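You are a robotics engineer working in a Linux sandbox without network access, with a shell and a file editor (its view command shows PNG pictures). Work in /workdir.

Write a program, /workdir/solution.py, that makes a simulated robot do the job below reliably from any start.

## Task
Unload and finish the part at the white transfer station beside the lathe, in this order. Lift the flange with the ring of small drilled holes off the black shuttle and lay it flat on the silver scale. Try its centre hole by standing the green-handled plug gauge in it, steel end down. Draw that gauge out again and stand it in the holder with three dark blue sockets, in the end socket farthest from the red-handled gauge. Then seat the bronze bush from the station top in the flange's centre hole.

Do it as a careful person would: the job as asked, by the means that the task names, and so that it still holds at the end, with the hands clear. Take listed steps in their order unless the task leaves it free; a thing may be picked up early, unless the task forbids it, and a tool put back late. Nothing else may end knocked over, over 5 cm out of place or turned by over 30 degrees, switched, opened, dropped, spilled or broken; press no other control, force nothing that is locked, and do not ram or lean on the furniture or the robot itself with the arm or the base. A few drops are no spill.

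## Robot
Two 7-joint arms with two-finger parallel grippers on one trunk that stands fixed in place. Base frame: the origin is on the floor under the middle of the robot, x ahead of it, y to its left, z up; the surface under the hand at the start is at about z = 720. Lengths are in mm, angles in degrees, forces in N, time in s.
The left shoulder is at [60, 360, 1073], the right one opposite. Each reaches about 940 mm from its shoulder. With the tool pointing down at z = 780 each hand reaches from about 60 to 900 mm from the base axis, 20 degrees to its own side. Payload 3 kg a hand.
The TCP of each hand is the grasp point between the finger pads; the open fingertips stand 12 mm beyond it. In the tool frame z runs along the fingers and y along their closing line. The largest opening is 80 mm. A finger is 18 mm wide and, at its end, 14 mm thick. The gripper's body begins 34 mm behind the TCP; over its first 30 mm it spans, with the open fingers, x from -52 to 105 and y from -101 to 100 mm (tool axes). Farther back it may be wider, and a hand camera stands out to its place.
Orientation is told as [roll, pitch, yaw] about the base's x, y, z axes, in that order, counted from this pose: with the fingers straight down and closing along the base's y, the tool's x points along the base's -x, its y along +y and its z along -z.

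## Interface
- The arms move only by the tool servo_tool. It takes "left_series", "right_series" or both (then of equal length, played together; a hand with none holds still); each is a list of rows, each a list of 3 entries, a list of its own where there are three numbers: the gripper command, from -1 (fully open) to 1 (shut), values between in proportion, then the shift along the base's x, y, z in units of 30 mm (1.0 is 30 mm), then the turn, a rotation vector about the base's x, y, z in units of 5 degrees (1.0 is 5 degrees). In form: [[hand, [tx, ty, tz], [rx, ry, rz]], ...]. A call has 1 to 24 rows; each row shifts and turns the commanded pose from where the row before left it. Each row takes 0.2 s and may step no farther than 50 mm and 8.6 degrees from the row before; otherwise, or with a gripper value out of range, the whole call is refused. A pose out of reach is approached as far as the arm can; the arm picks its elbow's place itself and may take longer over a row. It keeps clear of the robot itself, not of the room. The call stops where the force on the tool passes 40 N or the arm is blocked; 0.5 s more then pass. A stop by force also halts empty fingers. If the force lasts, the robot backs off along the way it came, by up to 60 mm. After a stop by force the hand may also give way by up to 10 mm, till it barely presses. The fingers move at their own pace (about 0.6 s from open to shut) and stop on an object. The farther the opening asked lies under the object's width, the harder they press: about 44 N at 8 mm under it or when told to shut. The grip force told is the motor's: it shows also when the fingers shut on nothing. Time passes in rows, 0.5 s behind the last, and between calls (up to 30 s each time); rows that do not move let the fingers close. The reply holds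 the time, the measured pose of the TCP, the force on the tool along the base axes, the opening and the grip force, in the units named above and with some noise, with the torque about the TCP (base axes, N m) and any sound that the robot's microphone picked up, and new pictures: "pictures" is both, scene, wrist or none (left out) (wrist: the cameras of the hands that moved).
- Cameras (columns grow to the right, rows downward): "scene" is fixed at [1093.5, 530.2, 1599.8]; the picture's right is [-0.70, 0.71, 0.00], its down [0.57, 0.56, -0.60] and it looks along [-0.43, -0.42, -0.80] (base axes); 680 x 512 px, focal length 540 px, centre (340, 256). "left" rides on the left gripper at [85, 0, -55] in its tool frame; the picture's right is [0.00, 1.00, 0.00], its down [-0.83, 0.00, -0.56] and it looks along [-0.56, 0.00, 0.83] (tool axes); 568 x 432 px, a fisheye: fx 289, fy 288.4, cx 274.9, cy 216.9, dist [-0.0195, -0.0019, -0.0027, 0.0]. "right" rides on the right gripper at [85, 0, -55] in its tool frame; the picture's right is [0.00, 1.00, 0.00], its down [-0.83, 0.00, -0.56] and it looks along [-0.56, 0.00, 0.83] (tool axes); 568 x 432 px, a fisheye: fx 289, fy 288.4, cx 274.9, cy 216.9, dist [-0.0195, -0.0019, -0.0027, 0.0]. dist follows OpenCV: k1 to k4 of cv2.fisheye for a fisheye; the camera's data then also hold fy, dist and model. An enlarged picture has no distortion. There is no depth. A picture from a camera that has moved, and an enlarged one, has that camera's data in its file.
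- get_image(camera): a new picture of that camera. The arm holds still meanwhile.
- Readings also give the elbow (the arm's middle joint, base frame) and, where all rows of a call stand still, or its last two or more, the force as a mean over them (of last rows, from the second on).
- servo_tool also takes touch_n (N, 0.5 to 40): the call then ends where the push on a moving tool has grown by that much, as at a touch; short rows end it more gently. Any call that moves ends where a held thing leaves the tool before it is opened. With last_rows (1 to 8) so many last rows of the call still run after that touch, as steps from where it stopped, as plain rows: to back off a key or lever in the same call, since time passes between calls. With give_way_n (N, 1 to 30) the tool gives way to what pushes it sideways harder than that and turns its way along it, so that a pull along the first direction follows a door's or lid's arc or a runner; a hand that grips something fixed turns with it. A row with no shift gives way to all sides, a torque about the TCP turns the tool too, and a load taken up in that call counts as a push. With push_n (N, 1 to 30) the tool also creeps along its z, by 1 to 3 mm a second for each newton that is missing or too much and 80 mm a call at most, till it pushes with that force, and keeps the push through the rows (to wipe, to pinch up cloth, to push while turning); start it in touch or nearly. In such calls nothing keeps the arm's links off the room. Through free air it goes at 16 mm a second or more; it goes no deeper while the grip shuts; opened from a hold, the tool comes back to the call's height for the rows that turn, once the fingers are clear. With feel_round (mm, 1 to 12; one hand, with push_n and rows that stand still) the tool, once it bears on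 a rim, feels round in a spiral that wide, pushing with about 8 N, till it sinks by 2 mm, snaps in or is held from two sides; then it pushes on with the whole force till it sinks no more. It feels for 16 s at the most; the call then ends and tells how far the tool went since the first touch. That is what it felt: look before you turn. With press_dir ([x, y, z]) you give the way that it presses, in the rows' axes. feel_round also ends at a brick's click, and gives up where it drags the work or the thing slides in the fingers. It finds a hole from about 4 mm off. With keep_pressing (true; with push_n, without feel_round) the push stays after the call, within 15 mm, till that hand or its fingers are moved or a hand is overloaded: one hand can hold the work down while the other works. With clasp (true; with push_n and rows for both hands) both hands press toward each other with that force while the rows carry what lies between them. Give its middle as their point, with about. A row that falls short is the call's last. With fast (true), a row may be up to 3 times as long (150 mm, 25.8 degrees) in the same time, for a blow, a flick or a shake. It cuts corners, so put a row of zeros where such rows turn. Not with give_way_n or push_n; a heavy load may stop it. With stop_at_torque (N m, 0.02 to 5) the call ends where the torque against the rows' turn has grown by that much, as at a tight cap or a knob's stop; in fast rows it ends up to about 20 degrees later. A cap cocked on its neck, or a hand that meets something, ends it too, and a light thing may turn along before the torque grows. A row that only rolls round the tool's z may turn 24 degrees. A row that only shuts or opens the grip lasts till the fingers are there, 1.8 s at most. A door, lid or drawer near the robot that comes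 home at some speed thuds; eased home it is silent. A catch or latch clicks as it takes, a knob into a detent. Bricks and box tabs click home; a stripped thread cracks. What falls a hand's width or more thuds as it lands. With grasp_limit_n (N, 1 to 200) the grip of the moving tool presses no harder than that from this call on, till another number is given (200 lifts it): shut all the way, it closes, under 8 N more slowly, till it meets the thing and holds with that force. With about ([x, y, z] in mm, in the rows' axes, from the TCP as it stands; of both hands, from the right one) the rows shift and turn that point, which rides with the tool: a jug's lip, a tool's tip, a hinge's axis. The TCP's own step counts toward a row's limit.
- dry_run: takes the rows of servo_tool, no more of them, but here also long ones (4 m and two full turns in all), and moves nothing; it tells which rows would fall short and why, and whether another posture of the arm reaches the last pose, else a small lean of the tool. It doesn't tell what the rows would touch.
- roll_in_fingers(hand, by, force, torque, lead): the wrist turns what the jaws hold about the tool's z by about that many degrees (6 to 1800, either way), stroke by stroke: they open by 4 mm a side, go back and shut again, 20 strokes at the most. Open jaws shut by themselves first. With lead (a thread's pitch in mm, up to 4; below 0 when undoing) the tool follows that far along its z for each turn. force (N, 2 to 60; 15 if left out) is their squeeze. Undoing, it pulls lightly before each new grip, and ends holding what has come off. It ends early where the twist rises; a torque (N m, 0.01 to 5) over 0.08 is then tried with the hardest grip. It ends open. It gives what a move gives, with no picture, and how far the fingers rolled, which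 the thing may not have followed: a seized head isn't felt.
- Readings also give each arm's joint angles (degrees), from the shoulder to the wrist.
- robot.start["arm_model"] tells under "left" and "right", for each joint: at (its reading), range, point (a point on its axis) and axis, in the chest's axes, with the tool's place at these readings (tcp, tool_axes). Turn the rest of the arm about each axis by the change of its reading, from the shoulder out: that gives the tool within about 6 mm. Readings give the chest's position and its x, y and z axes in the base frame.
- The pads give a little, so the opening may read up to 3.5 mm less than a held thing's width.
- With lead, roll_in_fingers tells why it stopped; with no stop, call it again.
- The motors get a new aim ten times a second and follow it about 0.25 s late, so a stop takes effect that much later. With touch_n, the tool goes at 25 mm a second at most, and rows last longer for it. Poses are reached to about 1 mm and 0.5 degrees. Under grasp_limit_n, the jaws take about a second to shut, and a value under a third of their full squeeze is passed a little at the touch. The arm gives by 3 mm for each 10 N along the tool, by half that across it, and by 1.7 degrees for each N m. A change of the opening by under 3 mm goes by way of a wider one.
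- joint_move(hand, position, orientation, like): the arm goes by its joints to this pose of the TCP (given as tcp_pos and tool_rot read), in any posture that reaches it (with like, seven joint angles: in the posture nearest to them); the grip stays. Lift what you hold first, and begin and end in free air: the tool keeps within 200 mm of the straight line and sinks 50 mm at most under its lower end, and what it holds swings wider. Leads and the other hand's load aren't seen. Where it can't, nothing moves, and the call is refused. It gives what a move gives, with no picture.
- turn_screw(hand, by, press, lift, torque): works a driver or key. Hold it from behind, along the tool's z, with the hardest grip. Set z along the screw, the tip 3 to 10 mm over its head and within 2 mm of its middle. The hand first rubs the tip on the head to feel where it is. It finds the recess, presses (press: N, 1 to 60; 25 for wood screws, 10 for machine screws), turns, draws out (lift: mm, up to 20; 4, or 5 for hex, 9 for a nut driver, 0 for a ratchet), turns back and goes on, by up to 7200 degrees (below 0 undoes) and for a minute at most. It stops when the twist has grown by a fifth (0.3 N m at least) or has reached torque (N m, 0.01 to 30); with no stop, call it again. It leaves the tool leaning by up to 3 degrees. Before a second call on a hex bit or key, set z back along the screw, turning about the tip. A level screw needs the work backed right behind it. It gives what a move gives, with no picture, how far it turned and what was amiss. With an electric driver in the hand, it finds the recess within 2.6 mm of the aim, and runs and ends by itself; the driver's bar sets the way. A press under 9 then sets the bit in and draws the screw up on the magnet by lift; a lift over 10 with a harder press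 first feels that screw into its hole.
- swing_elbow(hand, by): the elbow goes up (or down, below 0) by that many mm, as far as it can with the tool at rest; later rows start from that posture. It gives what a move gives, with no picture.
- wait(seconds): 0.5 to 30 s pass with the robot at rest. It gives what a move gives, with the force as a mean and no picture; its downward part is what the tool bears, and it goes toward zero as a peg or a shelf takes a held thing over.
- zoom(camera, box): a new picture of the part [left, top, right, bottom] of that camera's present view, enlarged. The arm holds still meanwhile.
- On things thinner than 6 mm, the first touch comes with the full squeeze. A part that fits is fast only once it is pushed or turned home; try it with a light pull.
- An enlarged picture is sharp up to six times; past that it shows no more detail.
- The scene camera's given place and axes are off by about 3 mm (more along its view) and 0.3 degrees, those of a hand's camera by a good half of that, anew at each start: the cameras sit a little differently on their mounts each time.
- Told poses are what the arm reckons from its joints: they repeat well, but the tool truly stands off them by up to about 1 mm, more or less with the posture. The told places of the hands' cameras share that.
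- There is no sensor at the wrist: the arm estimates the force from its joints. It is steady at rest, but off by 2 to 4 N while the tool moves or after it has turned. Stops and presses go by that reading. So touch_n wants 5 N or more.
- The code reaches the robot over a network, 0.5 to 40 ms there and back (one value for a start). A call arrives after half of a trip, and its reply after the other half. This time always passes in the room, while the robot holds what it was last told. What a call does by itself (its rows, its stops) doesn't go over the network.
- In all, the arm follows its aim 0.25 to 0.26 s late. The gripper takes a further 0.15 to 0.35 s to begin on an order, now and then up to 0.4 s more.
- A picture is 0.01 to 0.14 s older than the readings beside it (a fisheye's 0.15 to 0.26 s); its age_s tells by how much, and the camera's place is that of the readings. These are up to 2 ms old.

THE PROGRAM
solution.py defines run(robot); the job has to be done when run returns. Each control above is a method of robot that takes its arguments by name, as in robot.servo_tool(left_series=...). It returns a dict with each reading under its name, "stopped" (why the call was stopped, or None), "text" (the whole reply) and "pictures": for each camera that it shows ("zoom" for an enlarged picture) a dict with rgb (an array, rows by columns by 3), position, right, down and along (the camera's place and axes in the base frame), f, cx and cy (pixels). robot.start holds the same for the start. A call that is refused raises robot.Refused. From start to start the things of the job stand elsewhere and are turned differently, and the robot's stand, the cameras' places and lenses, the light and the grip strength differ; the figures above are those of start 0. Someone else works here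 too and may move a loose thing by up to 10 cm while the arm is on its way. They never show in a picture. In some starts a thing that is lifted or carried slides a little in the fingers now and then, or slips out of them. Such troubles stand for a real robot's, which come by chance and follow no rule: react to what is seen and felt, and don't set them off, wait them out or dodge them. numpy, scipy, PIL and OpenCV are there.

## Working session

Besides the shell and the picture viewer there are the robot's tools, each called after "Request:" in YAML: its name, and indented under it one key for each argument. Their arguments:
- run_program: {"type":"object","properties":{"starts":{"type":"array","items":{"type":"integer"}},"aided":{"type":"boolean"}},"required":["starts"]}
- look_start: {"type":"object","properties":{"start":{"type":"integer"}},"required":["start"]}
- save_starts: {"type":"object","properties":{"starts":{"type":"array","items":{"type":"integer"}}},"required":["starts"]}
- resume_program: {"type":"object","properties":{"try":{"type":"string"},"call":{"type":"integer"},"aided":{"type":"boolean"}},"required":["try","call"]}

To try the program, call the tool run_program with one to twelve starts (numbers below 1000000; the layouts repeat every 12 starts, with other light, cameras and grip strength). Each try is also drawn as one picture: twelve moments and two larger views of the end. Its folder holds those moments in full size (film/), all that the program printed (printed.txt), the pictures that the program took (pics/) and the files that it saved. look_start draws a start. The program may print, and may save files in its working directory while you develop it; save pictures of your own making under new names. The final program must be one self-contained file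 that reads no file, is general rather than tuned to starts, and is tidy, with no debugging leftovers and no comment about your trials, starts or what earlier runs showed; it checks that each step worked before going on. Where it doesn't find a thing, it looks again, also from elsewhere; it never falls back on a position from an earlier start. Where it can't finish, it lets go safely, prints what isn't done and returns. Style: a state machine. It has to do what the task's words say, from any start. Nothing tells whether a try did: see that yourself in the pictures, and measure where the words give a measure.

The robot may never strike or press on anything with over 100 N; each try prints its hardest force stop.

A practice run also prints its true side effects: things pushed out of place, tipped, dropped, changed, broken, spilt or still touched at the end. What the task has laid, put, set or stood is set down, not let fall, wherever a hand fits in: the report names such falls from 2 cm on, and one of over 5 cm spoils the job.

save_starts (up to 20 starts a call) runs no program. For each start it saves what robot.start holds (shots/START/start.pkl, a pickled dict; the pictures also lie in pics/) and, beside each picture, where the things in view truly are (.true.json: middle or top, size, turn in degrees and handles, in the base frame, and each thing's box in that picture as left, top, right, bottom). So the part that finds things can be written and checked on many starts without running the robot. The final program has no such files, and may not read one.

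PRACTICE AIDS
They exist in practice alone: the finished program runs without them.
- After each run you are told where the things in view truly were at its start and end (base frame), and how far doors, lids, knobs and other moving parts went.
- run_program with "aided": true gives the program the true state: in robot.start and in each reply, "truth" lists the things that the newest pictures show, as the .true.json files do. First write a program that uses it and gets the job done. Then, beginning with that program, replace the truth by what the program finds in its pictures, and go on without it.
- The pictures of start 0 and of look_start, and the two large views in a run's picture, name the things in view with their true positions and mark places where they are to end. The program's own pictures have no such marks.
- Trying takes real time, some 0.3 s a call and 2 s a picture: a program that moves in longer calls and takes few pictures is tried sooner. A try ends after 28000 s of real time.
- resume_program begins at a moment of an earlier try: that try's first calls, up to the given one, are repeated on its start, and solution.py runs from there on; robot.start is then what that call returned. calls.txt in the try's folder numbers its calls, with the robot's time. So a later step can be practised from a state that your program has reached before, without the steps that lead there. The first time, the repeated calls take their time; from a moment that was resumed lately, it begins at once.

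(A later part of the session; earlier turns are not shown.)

Request:
run_program:
  starts: [180,181,182,183,184,185,186,187,188,189,190,191]

```text
start 180: the program ran to its end; ended at 410 s after 268 calls; force stops 1, the hardest at 40 N; side effects: none; picture: runs/065_start180/film.png
truly, at the start (base frame, mm): drilled flange middle [807.0, 381.0, 798.0], turned -45.0 degrees; parts scale middle [904.0, 144.0, 729.0], turned -105.0 degrees; green plug gauge middle [605.0, -26.0, 777.0], turned 162.0 degrees; drilled flange bore top [809.0, 379.0, 783.0], turned 11.0 degrees; left gauge socket top [515.0, -51.0, 728.0], turned -45.0 degrees; bronze bush middle [744.0, -181.0, 734.0], turned 104.0 degrees; red plug gauge middle [597.0, -133.0, 785.0], turned -46.0 degrees; gauge holder middle [556.0, -92.0, 736.0], turned -45.0 degrees
truly, at the end (base frame, mm): drilled flange middle [876.0, 152.0, 754.0], turned 80.0 degrees; parts scale middle [904.0, 144.0, 729.0], turned -105.0 degrees; green plug gauge middle [515.0, -52.0, 785.0], turned -16.0 degrees; drilled flange bore top [876.0, 152.0, 738.0], turned 135.0 degrees; left gauge socket top [515.0, -52.0, 728.0], turned -45.0 degrees; bronze bush middle [876.0, 152.0, 753.0], turned 43.0 degrees; shuttle middle [806.0, 382.0, 757.0], slid to 0.0 (shut 0.0, open 340.0)
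truly, parts that move: shuttle slides from 0 (shut) to 340 (open) mm: 0 at the start, 0 to 0 on the way, 0 at the end; parts scale tare button slides from 0 (shut) to 2 (open) mm: -0 at the start, -0 to -0 on the way, -0 at the end; jog handwheel turns from 0 (shut) to 360 (open) degrees: 0 at the start, 0 to 0 on the way, 0 at the end; lathe emergency stop slides from 0 (shut) to 7 (open) mm: 0 at the start, 0 to 0 on the way, 0 at the end; shuttle valve turns from -40 (shut) to 40 (open) degrees: -40 at the start, -40 to -40 on the way, -40 at the end; station air cock turns from 0 (shut) to 90 (open) degrees: 90 at the start, 90 to 90 on the way, 90 at the end
Done: lay the flange on the scale.
Done: stand the green gauge in the flange's centre hole.
Done: stand the green gauge in the holder.
Done: seat the bush in the flange.
The job is done.

start 181: the program ran to its end; ended at 373 s after 244 calls; force stops 0; side effects: none; picture: runs/065_start181/film.png
truly, at the start (base frame, mm): drilled flange middle [840.0, 149.0, 798.0], turned -90.0 degrees; parts scale middle [783.0, -131.0, 729.0], turned -16.0 degrees; green plug gauge middle [324.0, 179.0, 777.0], turned 142.0 degrees; drilled flange bore top [840.0, 145.0, 783.0], turned -34.0 degrees; left gauge socket top [360.0, 95.0, 728.0], turned -90.0 degrees; bronze bush middle [437.0, -7.0, 734.0], turned 111.0 degrees; red plug gauge middle [360.0, -23.0, 785.0], turned -90.0 degrees; gauge holder middle [360.0, 37.0, 736.0], turned -90.0 degrees; socket middle [340.0, 318.0, 734.0], turned -90.0 degrees
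truly, at the end (base frame, mm): drilled flange middle [774.0, -125.0, 754.0], turned -144.0 degrees; parts scale middle [783.0, -131.0, 729.0], turned -16.0 degrees; green plug gauge middle [359.0, 95.0, 785.0], turned 170.0 degrees; drilled flange bore top [774.0, -125.0, 738.0], turned -89.0 degrees; left gauge socket top [360.0, 95.0, 728.0], turned -90.0 degrees; bronze bush middle [773.0, -125.0, 753.0], turned 89.0 degrees
truly, parts that move: parts scale tare button slides from 0 (shut) to 2 (open) mm: -0 at the start, -0 to -0 on the way, -0 at the end; shuttle slides from 0 (shut) to 340 (open) mm: 0 at the start, 0 to 0 on the way, 0 at the end; shuttle valve turns from -40 (shut) to 40 (open) degrees: -40 at the start, -40 to -40 on the way, -40 at the end; station air cock turns from 0 (shut) to 90 (open) degrees: 90 at the start, 90 to 90 on the way, 90 at the end
Setback while going to lay the flange on the scale: a finger landed on the flange.
Done: lay the flange on the scale.
Done: stand the green gauge in the flange's centre hole.
Done: stand the green gauge in the holder.
Setback while going to seat the bush in the flange: the bush is not in the fingers.
Done: seat the bush in the flange.
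The job is done.

start 182: the program ran to its end; ended at 384 s after 266 calls; force stops 0; side effects: none; picture: runs/065_start182/film.png
truly, at the start (base frame, mm): drilled flange middle [840.0, 49.0, 798.0], turned -90.0 degrees; parts scale middle [797.0, -194.0, 729.0], turned -5.0 degrees; green plug gauge middle [381.0, 72.0, 777.0], turned -24.0 degrees; drilled flange bore top [840.0, 45.0, 783.0], turned -34.0 degrees; left gauge socket top [360.0, -25.0, 728.0], turned -90.0 degrees; bronze bush middle [435.0, -110.0, 734.0], turned 123.0 degrees; socket middle [340.0, 198.0, 734.0], turned -90.0 degrees; red plug gauge middle [360.0, -143.0, 785.0], turned -90.0 degrees; parts scale tare button middle [845.0, -284.0, 739.0], slid to -0.0 (shut 0.0, open 2.0); gauge holder middle [360.0, -83.0, 736.0], turned -90.0 degrees; shuttle middle [840.0, 50.0, 757.0], slid to 0.0 (shut 0.0, open 340.0)
truly, at the end (base frame, mm): drilled flange middle [786.0, -197.0, 754.0], turned -81.0 degrees; parts scale middle [797.0, -194.0, 729.0], turned -5.0 degrees; green plug gauge middle [360.0, -25.0, 785.0], turned 20.0 degrees; drilled flange bore top [786.0, -197.0, 738.0], turned -26.0 degrees; left gauge socket top [360.0, -25.0, 728.0], turned -90.0 degrees; bronze bush middle [786.0, -197.0, 753.0], turned 3.0 degrees
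truly, parts that move: parts scale tare button slides from 0 (shut) to 2 (open) mm: -0 at the start, -0 to -0 on the way, -0 at the end; shuttle slides from 0 (shut) to 340 (open) mm: 0 at the start, 0 to 0 on the way, 0 at the end; shuttle valve turns from -40 (shut) to 40 (open) degrees: -40 at the start, -40 to -40 on the way, -40 at the end; station air cock turns from 0 (shut) to 90 (open) degrees: 90 at the start, 90 to 90 on the way, 90 at the end
Setback while going to lay the flange on the scale: the flange is not in the fingers.
Done: lay the flange on the scale.
Done: stand the green gauge in the flange's centre hole.
Done: stand the green gauge in the holder.
Done: seat the bush in the flange.
The job is done.

start 183: the program ran to its end; ended at 830 s after 327 calls; force stops 0; side effects: none; picture: runs/065_start183/film.png
truly, at the start (base frame, mm): drilled flange middle [771.0, 346.0, 798.0], turned -45.0 degrees; parts scale middle [875.0, 97.0, 729.0], turned 8.0 degrees; green plug gauge middle [356.0, 23.0, 777.0], turned 120.0 degrees; drilled flange bore top [774.0, 343.0, 783.0], turned 11.0 degrees; left gauge socket top [480.0, -86.0, 728.0], turned -45.0 degrees; bronze bush middle [733.0, -176.0, 734.0], turned -73.0 degrees; red plug gauge middle [562.0, -168.0, 785.0], turned -46.0 degrees; gauge holder middle [521.0, -127.0, 736.0], turned -45.0 degrees; shuttle middle [770.0, 347.0, 757.0], slid to 0.0 (shut 0.0, open 340.0); parts scale tare button middle [942.0, 19.0, 739.0], slid to -0.0 (shut 0.0, open 2.0)
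truly, at the end (base frame, mm): drilled flange middle [863.0, 104.0, 754.0], turned 74.0 degrees; parts scale middle [875.0, 97.0, 729.0], turned 8.0 degrees; green plug gauge middle [481.0, -85.0, 785.0], turned 25.0 degrees; drilled flange bore top [863.0, 104.0, 738.0], turned 129.0 degrees; left gauge socket top [480.0, -86.0, 728.0], turned -45.0 degrees; bronze bush middle [684.0, -102.0, 734.0], turned -67.0 degrees; shuttle middle [770.0, 347.0, 757.0], slid to 0.0 (shut 0.0, open 340.0)
truly, parts that move: shuttle slides from 0 (shut) to 340 (open) mm: 0 at the start, 0 to 0 on the way, 0 at the end; parts scale tare button slides from 0 (shut) to 2 (open) mm: -0 at the start, -0 to -0 on the way, -0 at the end; shuttle valve turns from -40 (shut) to 40 (open) degrees: -40 at the start, -40 to -40 on the way, -40 at the end; station air cock turns from 0 (shut) to 90 (open) degrees: 90 at the start, 90 to 90 on the way, 90 at the end
ack while going to seat the bush in the flange: no hand can take the bush there.
Setback while going to seat the bush in the flange: no hand can take the bush there.
Setback while going to seat the bush in the flange: no hand can take the bush there.
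Setback while going to seat the bush in the flange: no hand can take the bush there.
Setback while going to seat the bush in the flange: no hand can take the bush there.
Setback while going to seat the bush in the flange: no hand can take the bush there.
Setback while going to seat the bush in the flange: no hand can take the bush there.
Setback while going to seat the bush in the flange: no hand can take the bush there.
Setback while going to seat the bush in the flange: no hand can take the bush there.
Setback while going to seat the bush in the flange: no hand can take the bush there.
Setback while going to seat the bush in the flange: no hand can take the bush there.
Setback while going to seat the bush in the flange: no hand can take the bush there.
Setback while going to seat the bush in the flange: no hand can take the bush there.
Setback while going to seat the bush in the flange: no hand can take the bush there.
Setback while going to seat the bush in the flange: no hand can take the bush there.
Setback while going to seat the bush in the flange: no hand can take the bush there.
Setback while going to seat the bush in the flange: no hand can take the bush there.
Setback while going to seat the bush in the flange: no hand can take the bush there.
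Setback while going to seat the bush in the flange: no hand can take the bush there.
Setback while going to seat the bush in the flange: no hand can take the bush there.
Setback while going to seat the bush in the flange: no hand can take the bush there.
Setback while going to seat the bush in the flange: no hand can take the bush there.
Setback while going to seat the bush in the flange: no hand can take the bush there.
Setback while going to seat the bush in the flange: no hand can take the bush there.
Setback while going to seat the bush in the flange: no hand can take the bush there.
Setback while going to seat the bush in the flange: no hand can take the bush there.
Setback while going to seat the bush in the flange: no hand can take the bush there.
Setback while going to seat the bush in the flange: no hand can take the bush there.
Setback while going to seat the bush in the flange: no hand can take the bush there.
Not done: seat the bush in the flange.

start 184: the program ran to its end; ended at 296 s after 208 calls; force stops 0; side effects: none; picture: runs/065_start184/film.png
truly, at the start (base frame, mm): drilled flange middle [790.0, -301.0, 798.0], turned -90.0 degrees; parts scale middle [628.0, -551.0, 729.0], turned 62.0 degrees; green plug gauge middle [335.0, -220.0, 777.0], turned 151.0 degrees; drilled flange bore top [790.0, -305.0, 783.0], turned -34.0 degrees; left gauge socket top [310.0, -364.0, 728.0], turned -90.0 degrees; bronze bush middle [444.0, -407.0, 734.0], turned 84.0 degrees; red plug gauge middle [310.0, -481.0, 785.0], turned -90.0 degrees; gauge holder middle [310.0, -422.0, 736.0], turned -90.0 degrees; socket middle [290.0, -140.0, 734.0], turned -90.0 degrees; parts scale tare button middle [730.0, -543.0, 739.0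], slid to -0.0 (shut 0.0, open 2.0)
truly, at the end (base frame, mm): drilled flange middle [631.0, -557.0, 754.0], turned 82.0 degrees; parts scale middle [628.0, -551.0, 729.0], turned 62.0 degrees; green plug gauge middle [310.0, -363.0, 785.0], turned 149.0 degrees; drilled flange bore top [631.0, -557.0, 738.0], turned 137.0 degrees; left gauge socket top [310.0, -364.0, 728.0], turned -90.0 degrees; bronze bush middle [631.0, -557.0, 753.0], turned 86.0 degrees; parts scale tare button middle [730.0, -543.0, 739.0], slid to -0.0 (shut 0.0, open 2.0); red plug gauge middle [310.0, -481.0, 785.0], turned -90.0 degrees; gauge holder middle [310.0, -422.0, 736.0], turned -90.0 degrees
truly, parts that move: parts scale tare button slides from 0 (shut) to 2 (open) mm: -0 at the start, -0 to -0 on the way, -0 at the end; shuttle slides from 0 (shut) to 340 (open) mm: 0 at the start, 0 to 0 on the way, 0 at the end; station air cock turns from 0 (shut) to 90 (open) degrees: 90 at the start, 90 to 90 on the way, 90 at the end; shuttle valve turns from -40 (shut) to 40 (open) degrees: -40 at the start, -40 to -40 on the way, -40 at the end
Done: lay the flange on the scale.
Done: stand the green gauge in the flange's centre hole.
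Done: stand the green gauge in the holder.
Done: seat the bush in the flange.
The job is done.

start 185: the program ran to its end; ended at 387 s after 279 calls; force stops 0; side effects: none; picture: runs/065_start185/film.png
truly, at the start (base frame, mm): drilled flange middle [790.0, -301.0, 798.0], turned -90.0 degrees; parts scale middle [790.0, -547.0, 729.0], turned -121.0 degrees; green plug gauge middle [375.0, -416.0, 777.0], turned -3.0 degrees; drilled flange bore top [790.0, -305.0, 783.0], turned -34.0 degrees; left gauge socket top [310.0, -375.0, 728.0], turned -90.0 degrees; bronze bush middle [303.0, -649.0, 734.0], turned 18.0 degrees; red plug gauge middle [310.0, -493.0, 785.0], turned -90.0 degrees; gauge holder middle [310.0, -433.0, 736.0], turned -90.0 degrees; socket middle [290.0, -152.0, 734.0], turned -90.0 degrees; parts scale tare button middle [688.0, -549.0, 739.0], slid to -0.0 (shut 0.0, open 2.0)
truly, at the end (base frame, mm): drilled flange middle [796.0, -554.0, 754.0], turned -89.0 degrees; parts scale middle [790.0, -547.0, 729.0], turned -121.0 degrees; green plug gauge middle [310.0, -375.0, 785.0], turned 110.0 degrees; drilled flange bore top [796.0, -554.0, 738.0], turned -34.0 degrees; left gauge socket top [310.0, -375.0, 728.0], turned -90.0 degrees; bronze bush middle [796.0, -554.0, 753.0], turned -44.0 degrees; parts scale tare button middle [688.0, -549.0, 739.0], slid to -0.0 (shut 0.0, open 2.0); red plug gauge middle [310.0, -493.0, 785.0], turned -90.0 degrees; gauge holder middle [310.0, -433.0, 736.0], turned -90.0 degrees
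truly, parts that move: parts scale tare button slides from 0 (shut) to 2 (open) mm: -0 at the start, -0 to -0 on the way, -0 at the end; shuttle slides from 0 (shut) to 340 (open) mm: 0 at the start, 0 to 0 on the way, 0 at the end; shuttle valve turns from -40 (shut) to 40 (open) degrees: -40 at the start, -40 to -40 on the way, -40 at the end; station air cock turns from 0 (shut) to 90 (open) degrees: 90 at the start, 90 to 90 on the way, 90 at the end
Done: lay the flange on the scale.
Setback while going to stand the green gauge in the flange's centre hole: the green gauge is not in the fingers.
Done: stand the green gauge in the flange's centre hole.
Done: stand the green gauge in the holder.
Done: seat the bush in the flange.
The job is done.

start 186: the program ran to its end; ended at 454 s after 306 calls; force stops 0; side effects: none; picture: runs/065_start186/film.png
truly, at the start (base frame, mm): drilled flange middle [771.0, 346.0, 798.0], turned -45.0 degrees; parts scale middle [882.0, 168.0, 729.0], turned 126.0 degrees; green plug gauge middle [407.0, 35.0, 777.0], turned -46.0 degrees; drilled flange bore top [774.0, 343.0, 783.0], turned 11.0 degrees; left gauge socket top [457.0, -19.0, 728.0], turned -45.0 degrees; bronze bush middle [658.0, -46.0, 734.0], turned 33.0 degrees; red plug gauge middle [540.0, -101.0, 785.0], turned -45.0 degrees; gauge holder middle [498.0, -60.0, 736.0], turned -45.0 degrees; shuttle middle [771.0, 347.0, 757.0], slid to 0.0 (shut 0.0, open 340.0); socket middle [285.0, 125.0, 734.0], turned -45.0 degrees
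truly, at the end (base frame, mm): drilled flange middle [883.0, 163.0, 754.0], turned 82.0 degrees; parts scale middle [882.0, 168.0, 729.0], turned 126.0 degrees; green plug gauge middle [458.0, -17.0, 785.0], turned -136.0 degrees; drilled flange bore top [883.0, 163.0, 738.0], turned 137.0 degrees; left gauge socket top [457.0, -19.0, 728.0], turned -45.0 degrees; bronze bush middle [883.0, 163.0, 753.0], turned 134.0 degrees; shuttle middle [771.0, 347.0, 757.0], slid to 0.0 (shut 0.0, open 340.0)
truly, parts that move: shuttle slides from 0 (shut) to 340 (open) mm: 0 at the start, 0 to 0 on the way, 0 at the end; parts scale tare button slides from 0 (shut) to 2 (open) mm: -0 at the start, -0 to -0 on the way, -0 at the end; shuttle valve turns from -40 (shut) to 40 (open) degrees: -40 at the start, -40 to -40 on the way, -40 at the end; station air cock turns from 0 (shut) to 90 (open) degrees: 90 at the start, 90 to 90 on the way, 90 at the end
Done: lay the flange on the scale.
Done: stand the green gauge in the flange's centre hole.
Done: stand the green gauge in the holder.
Setback while going to seat the bush in the flange: the bush is not where it was seen.
Setback while going to seat the bush in the flange: the bush stands on the edge of the bore.
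Done: seat the bush in the flange.
The job is done.

start 187: the program ran to its end; ended at 337 s after 232 calls; force stops 0; side effects: none; picture: runs/065_start187/film.png
truly, at the start (base frame, mm): drilled flange middle [771.0, 346.0, 798.0], turned -45.0 degrees; parts scale middle [928.0, 151.0, 729.0], turned 129.0 degrees; green plug gauge middle [324.0, 58.0, 777.0], turned -6.0 degrees; drilled flange bore top [774.0, 343.0, 783.0], turned 11.0 degrees; left gauge socket top [468.0, -29.0, 728.0], turned -45.0 degrees; bronze bush middle [395.0, 19.0, 734.0], turned -76.0 degrees; red plug gauge middle [551.0, -112.0, 785.0], turned -45.0 degrees; gauge holder middle [509.0, -70.0, 736.0], turned -45.0 degrees
truly, at the end (base frame, mm): drilled flange middle [879.0, 151.0, 754.0], turned 86.0 degrees; parts scale middle [928.0, 151.0, 729.0], turned 129.0 degrees; green plug gauge middle [467.0, -28.0, 785.0], turned -95.0 degrees; drilled flange bore top [879.0, 151.0, 738.0], turned 141.0 degrees; left gauge socket top [468.0, -29.0, 728.0], turned -45.0 degrees; bronze bush middle [879.0, 151.0, 753.0], turned -131.0 degrees; shuttle middle [770.0, 347.0, 757.0], slid to 0.0 (shut 0.0, open 340.0)
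truly, parts that move: shuttle slides from 0 (shut) to 340 (open) mm: 0 at the start, 0 to 0 on the way, 0 at the end; parts scale tare button slides from 0 (shut) to 2 (open) mm: -0 at the start, -0 to -0 on the way, -0 at the end; jog handwheel turns from 0 (shut) to 360 (open) degrees: 0 at the start, 0 to 0 on the way, 0 at the end; lathe emergency stop slides from 0 (shut) to 7 (open) mm: 0 at the start, 0 to 0 on the way, 0 at the end; chuck button slides from 0 (shut) to 4 (open) mm: -0 at the start, -0 to -0 on the way, -0 at the end; station air cock turns from 0 (shut) to 90 (open) degrees: 90 at the start, 90 to 90 on the way, 90 at the end; shuttle valve turns from -40 (shut) to 40 (open) degrees: -40 at the start, -40 to -40 on the way, -40 at the end
Done: lay the flange on the scale.
Done: stand the green gauge in the flange's centre hole.
Done: stand the green gauge in the holder.
Done: seat the bush in the flange.
The job is done.

start 188: the program ran to its end; ended at 400 s after 282 calls; force stops 0; side effects: none; picture: runs/065_start188/film.png
truly, at the start (base frame, mm): drilled flange middle [840.0, 149.0, 798.0], turned -90.0 degrees; parts scale middle [756.0, -110.0, 729.0], turned 156.0 degrees; green plug gauge middle [357.0, 176.0, 777.0], turned 44.0 degrees; drilled flange bore top [840.0, 145.0, 783.0], turned -34.0 degrees; left gauge socket top [360.0, 106.0, 728.0], turned -90.0 degrees; bronze bush middle [390.0, -195.0, 734.0], turned 70.0 degrees; socket middle [340.0, 329.0, 734.0], turned -90.0 degrees; gauge holder middle [360.0, 48.0, 736.0], turned -90.0 degrees; parts scale tare button middle [741.0, -9.0, 739.0], slid to -0.0 (shut 0.0, open 2.0); red plug gauge middle [360.0, -12.0, 785.0], turned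 -90.0 degrees
truly, at the end (base frame, mm): drilled flange middle [820.0, -87.0, 754.0], turned -157.0 degrees; parts scale middle [822.0, -94.0, 729.0], turned 156.0 degrees; green plug gauge middle [361.0, 107.0, 785.0], turned -140.0 degrees; drilled flange bore top [820.0, -87.0, 738.0], turned -102.0 degrees; left gauge socket top [360.0, 106.0, 728.0], turned -90.0 degrees; bronze bush middle [820.0, -87.0, 753.0], turned 16.0 degrees
truly, parts that move: parts scale tare button slides from 0 (shut) to 2 (open) mm: -0 at the start, -0 to -0 on the way, -0 at the end; shuttle slides from 0 (shut) to 340 (open) mm: 0 at the start, 0 to 0 on the way, 0 at the end; shuttle valve turns from -40 (shut) to 40 (open) degrees: -40 at the start, -40 to -40 on the way, -40 at the end; station air cock turns from 0 (shut) to 90 (open) degrees: 90 at the start, 90 to 90 on the way, 90 at the end
Setback while going to lay the flange on the scale: the scale is not where it was seen.
Done: lay the flange on the scale.
Done: stand the green gauge in the flange's centre hole.
Done: stand the green gauge in the holder.
Done: seat the bush in the flange.
The job is done.

start 189: the program ran to its end; ended at 315 s after 216 calls; force stops 0; side effects: none; picture: runs/065_start189/film.png
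truly, at the start (base frame, mm): drilled flange middle [771.0, 346.0, 798.0], turned -45.0 degrees; parts scale middle [810.0, 101.0, 729.0], turned 109.0 degrees; green plug gauge middle [356.0, 101.0, 777.0], turned 7.0 degrees; drilled flange bore top [774.0, 343.0, 783.0], turned 11.0 degrees; left gauge socket top [468.0, -29.0, 728.0], turned -45.0 degrees; bronze bush middle [603.0, -47.0, 734.0], turned -150.0 degrees; red plug gauge middle [551.0, -112.0, 785.0], turned -45.0 degrees; gauge holder middle [509.0, -70.0, 736.0], turned -45.0 degrees; socket middle [296.0, 115.0, 734.0], turned -45.0 degrees
truly, at the end (base frame, mm): drilled flange middle [807.0, 107.0, 754.0], turned 14.0 degrees; parts scale middle [810.0, 101.0, 729.0], turned 109.0 degrees; green plug gauge middle [467.0, -29.0, 785.0], turned 5.0 degrees; drilled flange bore top [807.0, 107.0, 738.0], turned 69.0 degrees; left gauge socket top [468.0, -29.0, 728.0], turned -45.0 degrees; bronze bush middle [807.0, 107.0, 753.0], turned -95.0 degrees; shuttle middle [770.0, 347.0, 757.0], slid to 0.0 (shut 0.0, open 340.0)
truly, parts that move: shuttle slides from 0 (shut) to 340 (open) mm: 0 at the start, 0 to 0 on the way, 0 at the end; parts scale tare button slides from 0 (shut) to 2 (open) mm: -0 at the start, -0 to -0 on the way, -0 at the end; station air cock turns from 0 (shut) to 90 (open) degrees: 90 at the start, 90 to 90 on the way, 90 at the end; shuttle valve turns from -40 (shut) to 40 (open) degrees: -40 at the start, -40 to -40 on the way, -40 at the end
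Done: lay the flange on the scale.
Setback while going to stand the green gauge in the flange's centre hole: the green gauge is not in the fingers.
Done: stand the green gauge in the flange's centre hole.
Done: stand the green gauge in the holder.
Done: seat the bush in the flange.
The job is done.

start 190: the program ran to its end; ended at 338 s after 235 calls; force stops 0; side effects: none; picture: runs/065_start190/film.png
truly, at the start (base frame, mm): drilled flange middle [840.0, 149.0, 798.0], turned -90.0 degrees; parts scale middle [716.0, -42.0, 729.0], turned 69.0 degrees; green plug gauge middle [350.0, 192.0, 777.0], turned 29.0 degrees; drilled flange bore top [840.0, 145.0, 783.0], turned -34.0 degrees; left gauge socket top [328.0, 50.0, 728.0], turned -90.0 degrees; bronze bush middle [599.0, -205.0, 734.0], turned 24.0 degrees; socket middle [308.0, 270.0, 734.0], turned -90.0 degrees; red plug gauge middle [328.0, -66.0, 785.0], turned -91.0 degrees; gauge holder middle [328.0, -8.0, 736.0], turned -90.0 degrees
truly, at the end (base frame, mm): drilled flange middle [643.0, -39.0, 754.0], turned 166.0 degrees; parts scale middle [642.0, -45.0, 729.0], turned 68.0 degrees; green plug gauge middle [327.0, 50.0, 785.0], turned 45.0 degrees; drilled flange bore top [643.0, -39.0, 738.0], turned -139.0 degrees; left gauge socket top [328.0, 50.0, 728.0], turned -90.0 degrees; bronze bush middle [643.0, -39.0, 753.0], turned 65.0 degrees
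truly, parts that move: shuttle slides from 0 (shut) to 340 (open) mm: 0 at the start, 0 to 0 on the way, 0 at the end; parts scale tare button slides from 0 (shut) to 2 (open) mm: -0 at the start, -0 to -0 on the way, -0 at the end; station air cock turns from 0 (shut) to 90 (open) degrees: 90 at the start, 90 to 90 on the way, 90 at the end; shuttle valve turns from -40 (shut) to 40 (open) degrees: -40 at the start, -40 to -40 on the way, -40 at the end
Setback while going to lay the flange on the scale: the scale is not where it was seen.
Done: lay the flange on the scale.
Done: stand the green gauge in the flange's centre hole.
Done: stand the green gauge in the holder.
Done: seat the bush in the flange.
The job is done.

start 191: the program ran to its end; ended at 472 s after 306 calls; force stops 0; side effects: none; picture: runs/065_start191/film.png
truly, at the start (base frame, mm): drilled flange middle [840.0, 149.0, 798.0], turned -90.0 degrees; parts scale middle [798.0, -116.0, 729.0], turned -76.0 degrees; green plug gauge middle [357.0, 186.0, 777.0], turned -169.0 degrees; drilled flange bore top [840.0, 145.0, 783.0], turned -34.0 degrees; left gauge socket top [360.0, 111.0, 728.0], turned -90.0 degrees; bronze bush middle [437.0, -166.0, 734.0], turned -159.0 degrees; socket middle [340.0, 335.0, 734.0], turned -90.0 degrees; parts scale tare button middle [727.0, -190.0, 739.0], slid to -0.0 (shut 0.0, open 2.0); gauge holder middle [360.0, 53.0, 736.0], turned -90.0 degrees; red plug gauge middle [360.0, -7.0, 785.0], turned -90.0 degrees
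truly, at the end (base frame, mm): drilled flange middle [791.0, -114.0, 754.0], turned -141.0 degrees; parts scale middle [798.0, -116.0, 729.0], turned -76.0 degrees; green plug gauge middle [360.0, 110.0, 785.0], turned -60.0 degrees; drilled flange bore top [791.0, -114.0, 738.0], turned -86.0 degrees; left gauge socket top [360.0, 111.0, 728.0], turned -90.0 degrees; bronze bush middle [790.0, -113.0, 753.0], turned -149.0 degrees
truly, parts that move: parts scale tare button slides from 0 (shut) to 2 (open) mm: -0 at the start, -0 to -0 on the way, -0 at the end; shuttle slides from 0 (shut) to 340 (open) mm: 0 at the start, 0 to 0 on the way, 0 at the end; shuttle valve turns from -40 (shut) to 40 (open) degrees: -40 at the start, -40 to -40 on the way, -40 at the end; station air cock turns from 0 (shut) to 90 (open) degrees: 90 at the start, 90 to 90 on the way, 90 at the end
Setback while going to lay the flange on the scale: a finger landed on the flange.
Done: lay the flange on the scale.
Done: stand the green gauge in the flange's centre hole.
Done: stand the green gauge in the holder.
Done: seat the bush in the flange.
The job is done.
```

View /workdir/runs/065_start183/film.png

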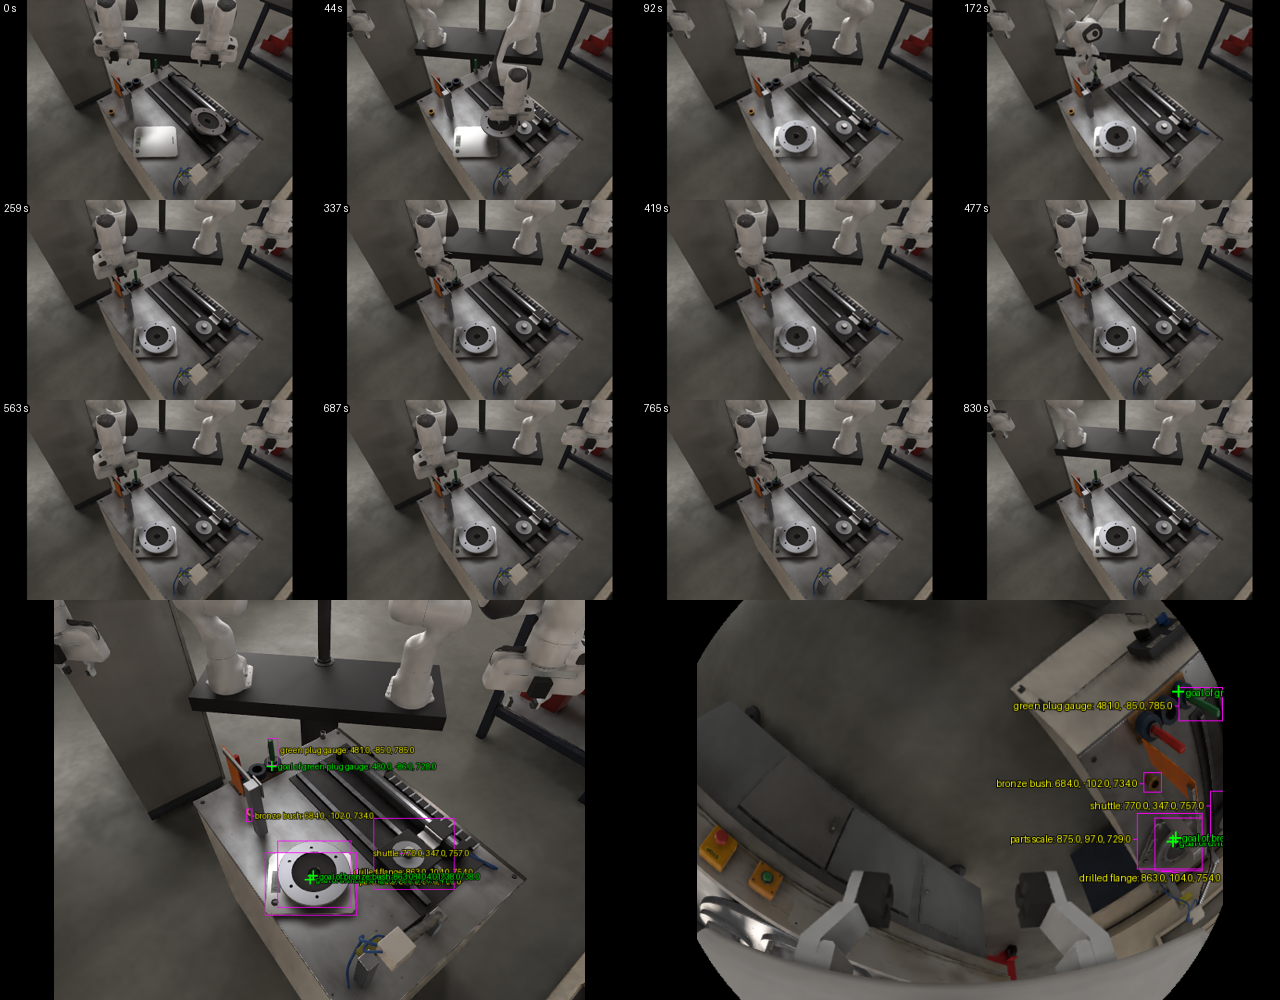

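```bash
cd /workdir/runs; head -8 065_start183/printed.txt; ls 065_start183; ls 065_start183/pics | tail -30 | tr '\n' ' '; echo; grep -n -i "stop" 065_start180/calls.txt | cut -c1-260 | head; head -3 065_start180/calls.txt | cut -c1-260
```

```text
Done: lay the flange on the scale.
Done: stand the green gauge in the flange's centre hole.
Done: stand the green gauge in the holder.
Setback while going to seat the bush in the flange: the bush is not where it was seen.
Setback while going to seat the bush in the flange: no hand can take the bush there.
Setback while going to seat the bush in the flange: no hand can take the bush there.
Setback while going to seat the bush in the flange: no hand can take the bush there.
Setback while going to seat the bush in the flange: no hand can take the bush there.
calls.txt
film
film.png
pics
printed.txt
solution.py
330_right.json 330_right.png 332_scene.json 332_scene.png 334_right.json 334_right.png 336_right.json 336_right.png 338_scene.json 338_scene.png 340_right.json 340_right.png 342_right.json 342_right.png 344_scene.json 344_scene.png 346_right.json 346_right.png 348_right.json 348_right.png 350_scene.json 350_scene.png 352_right.json 352_right.png 353_scene.json 353_scene.png 355_right.json 355_right.png 357_right.json 357_right.png 
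1 0.3 s get_image
2 0.3 s get_image
3 0.3 s get_image
```

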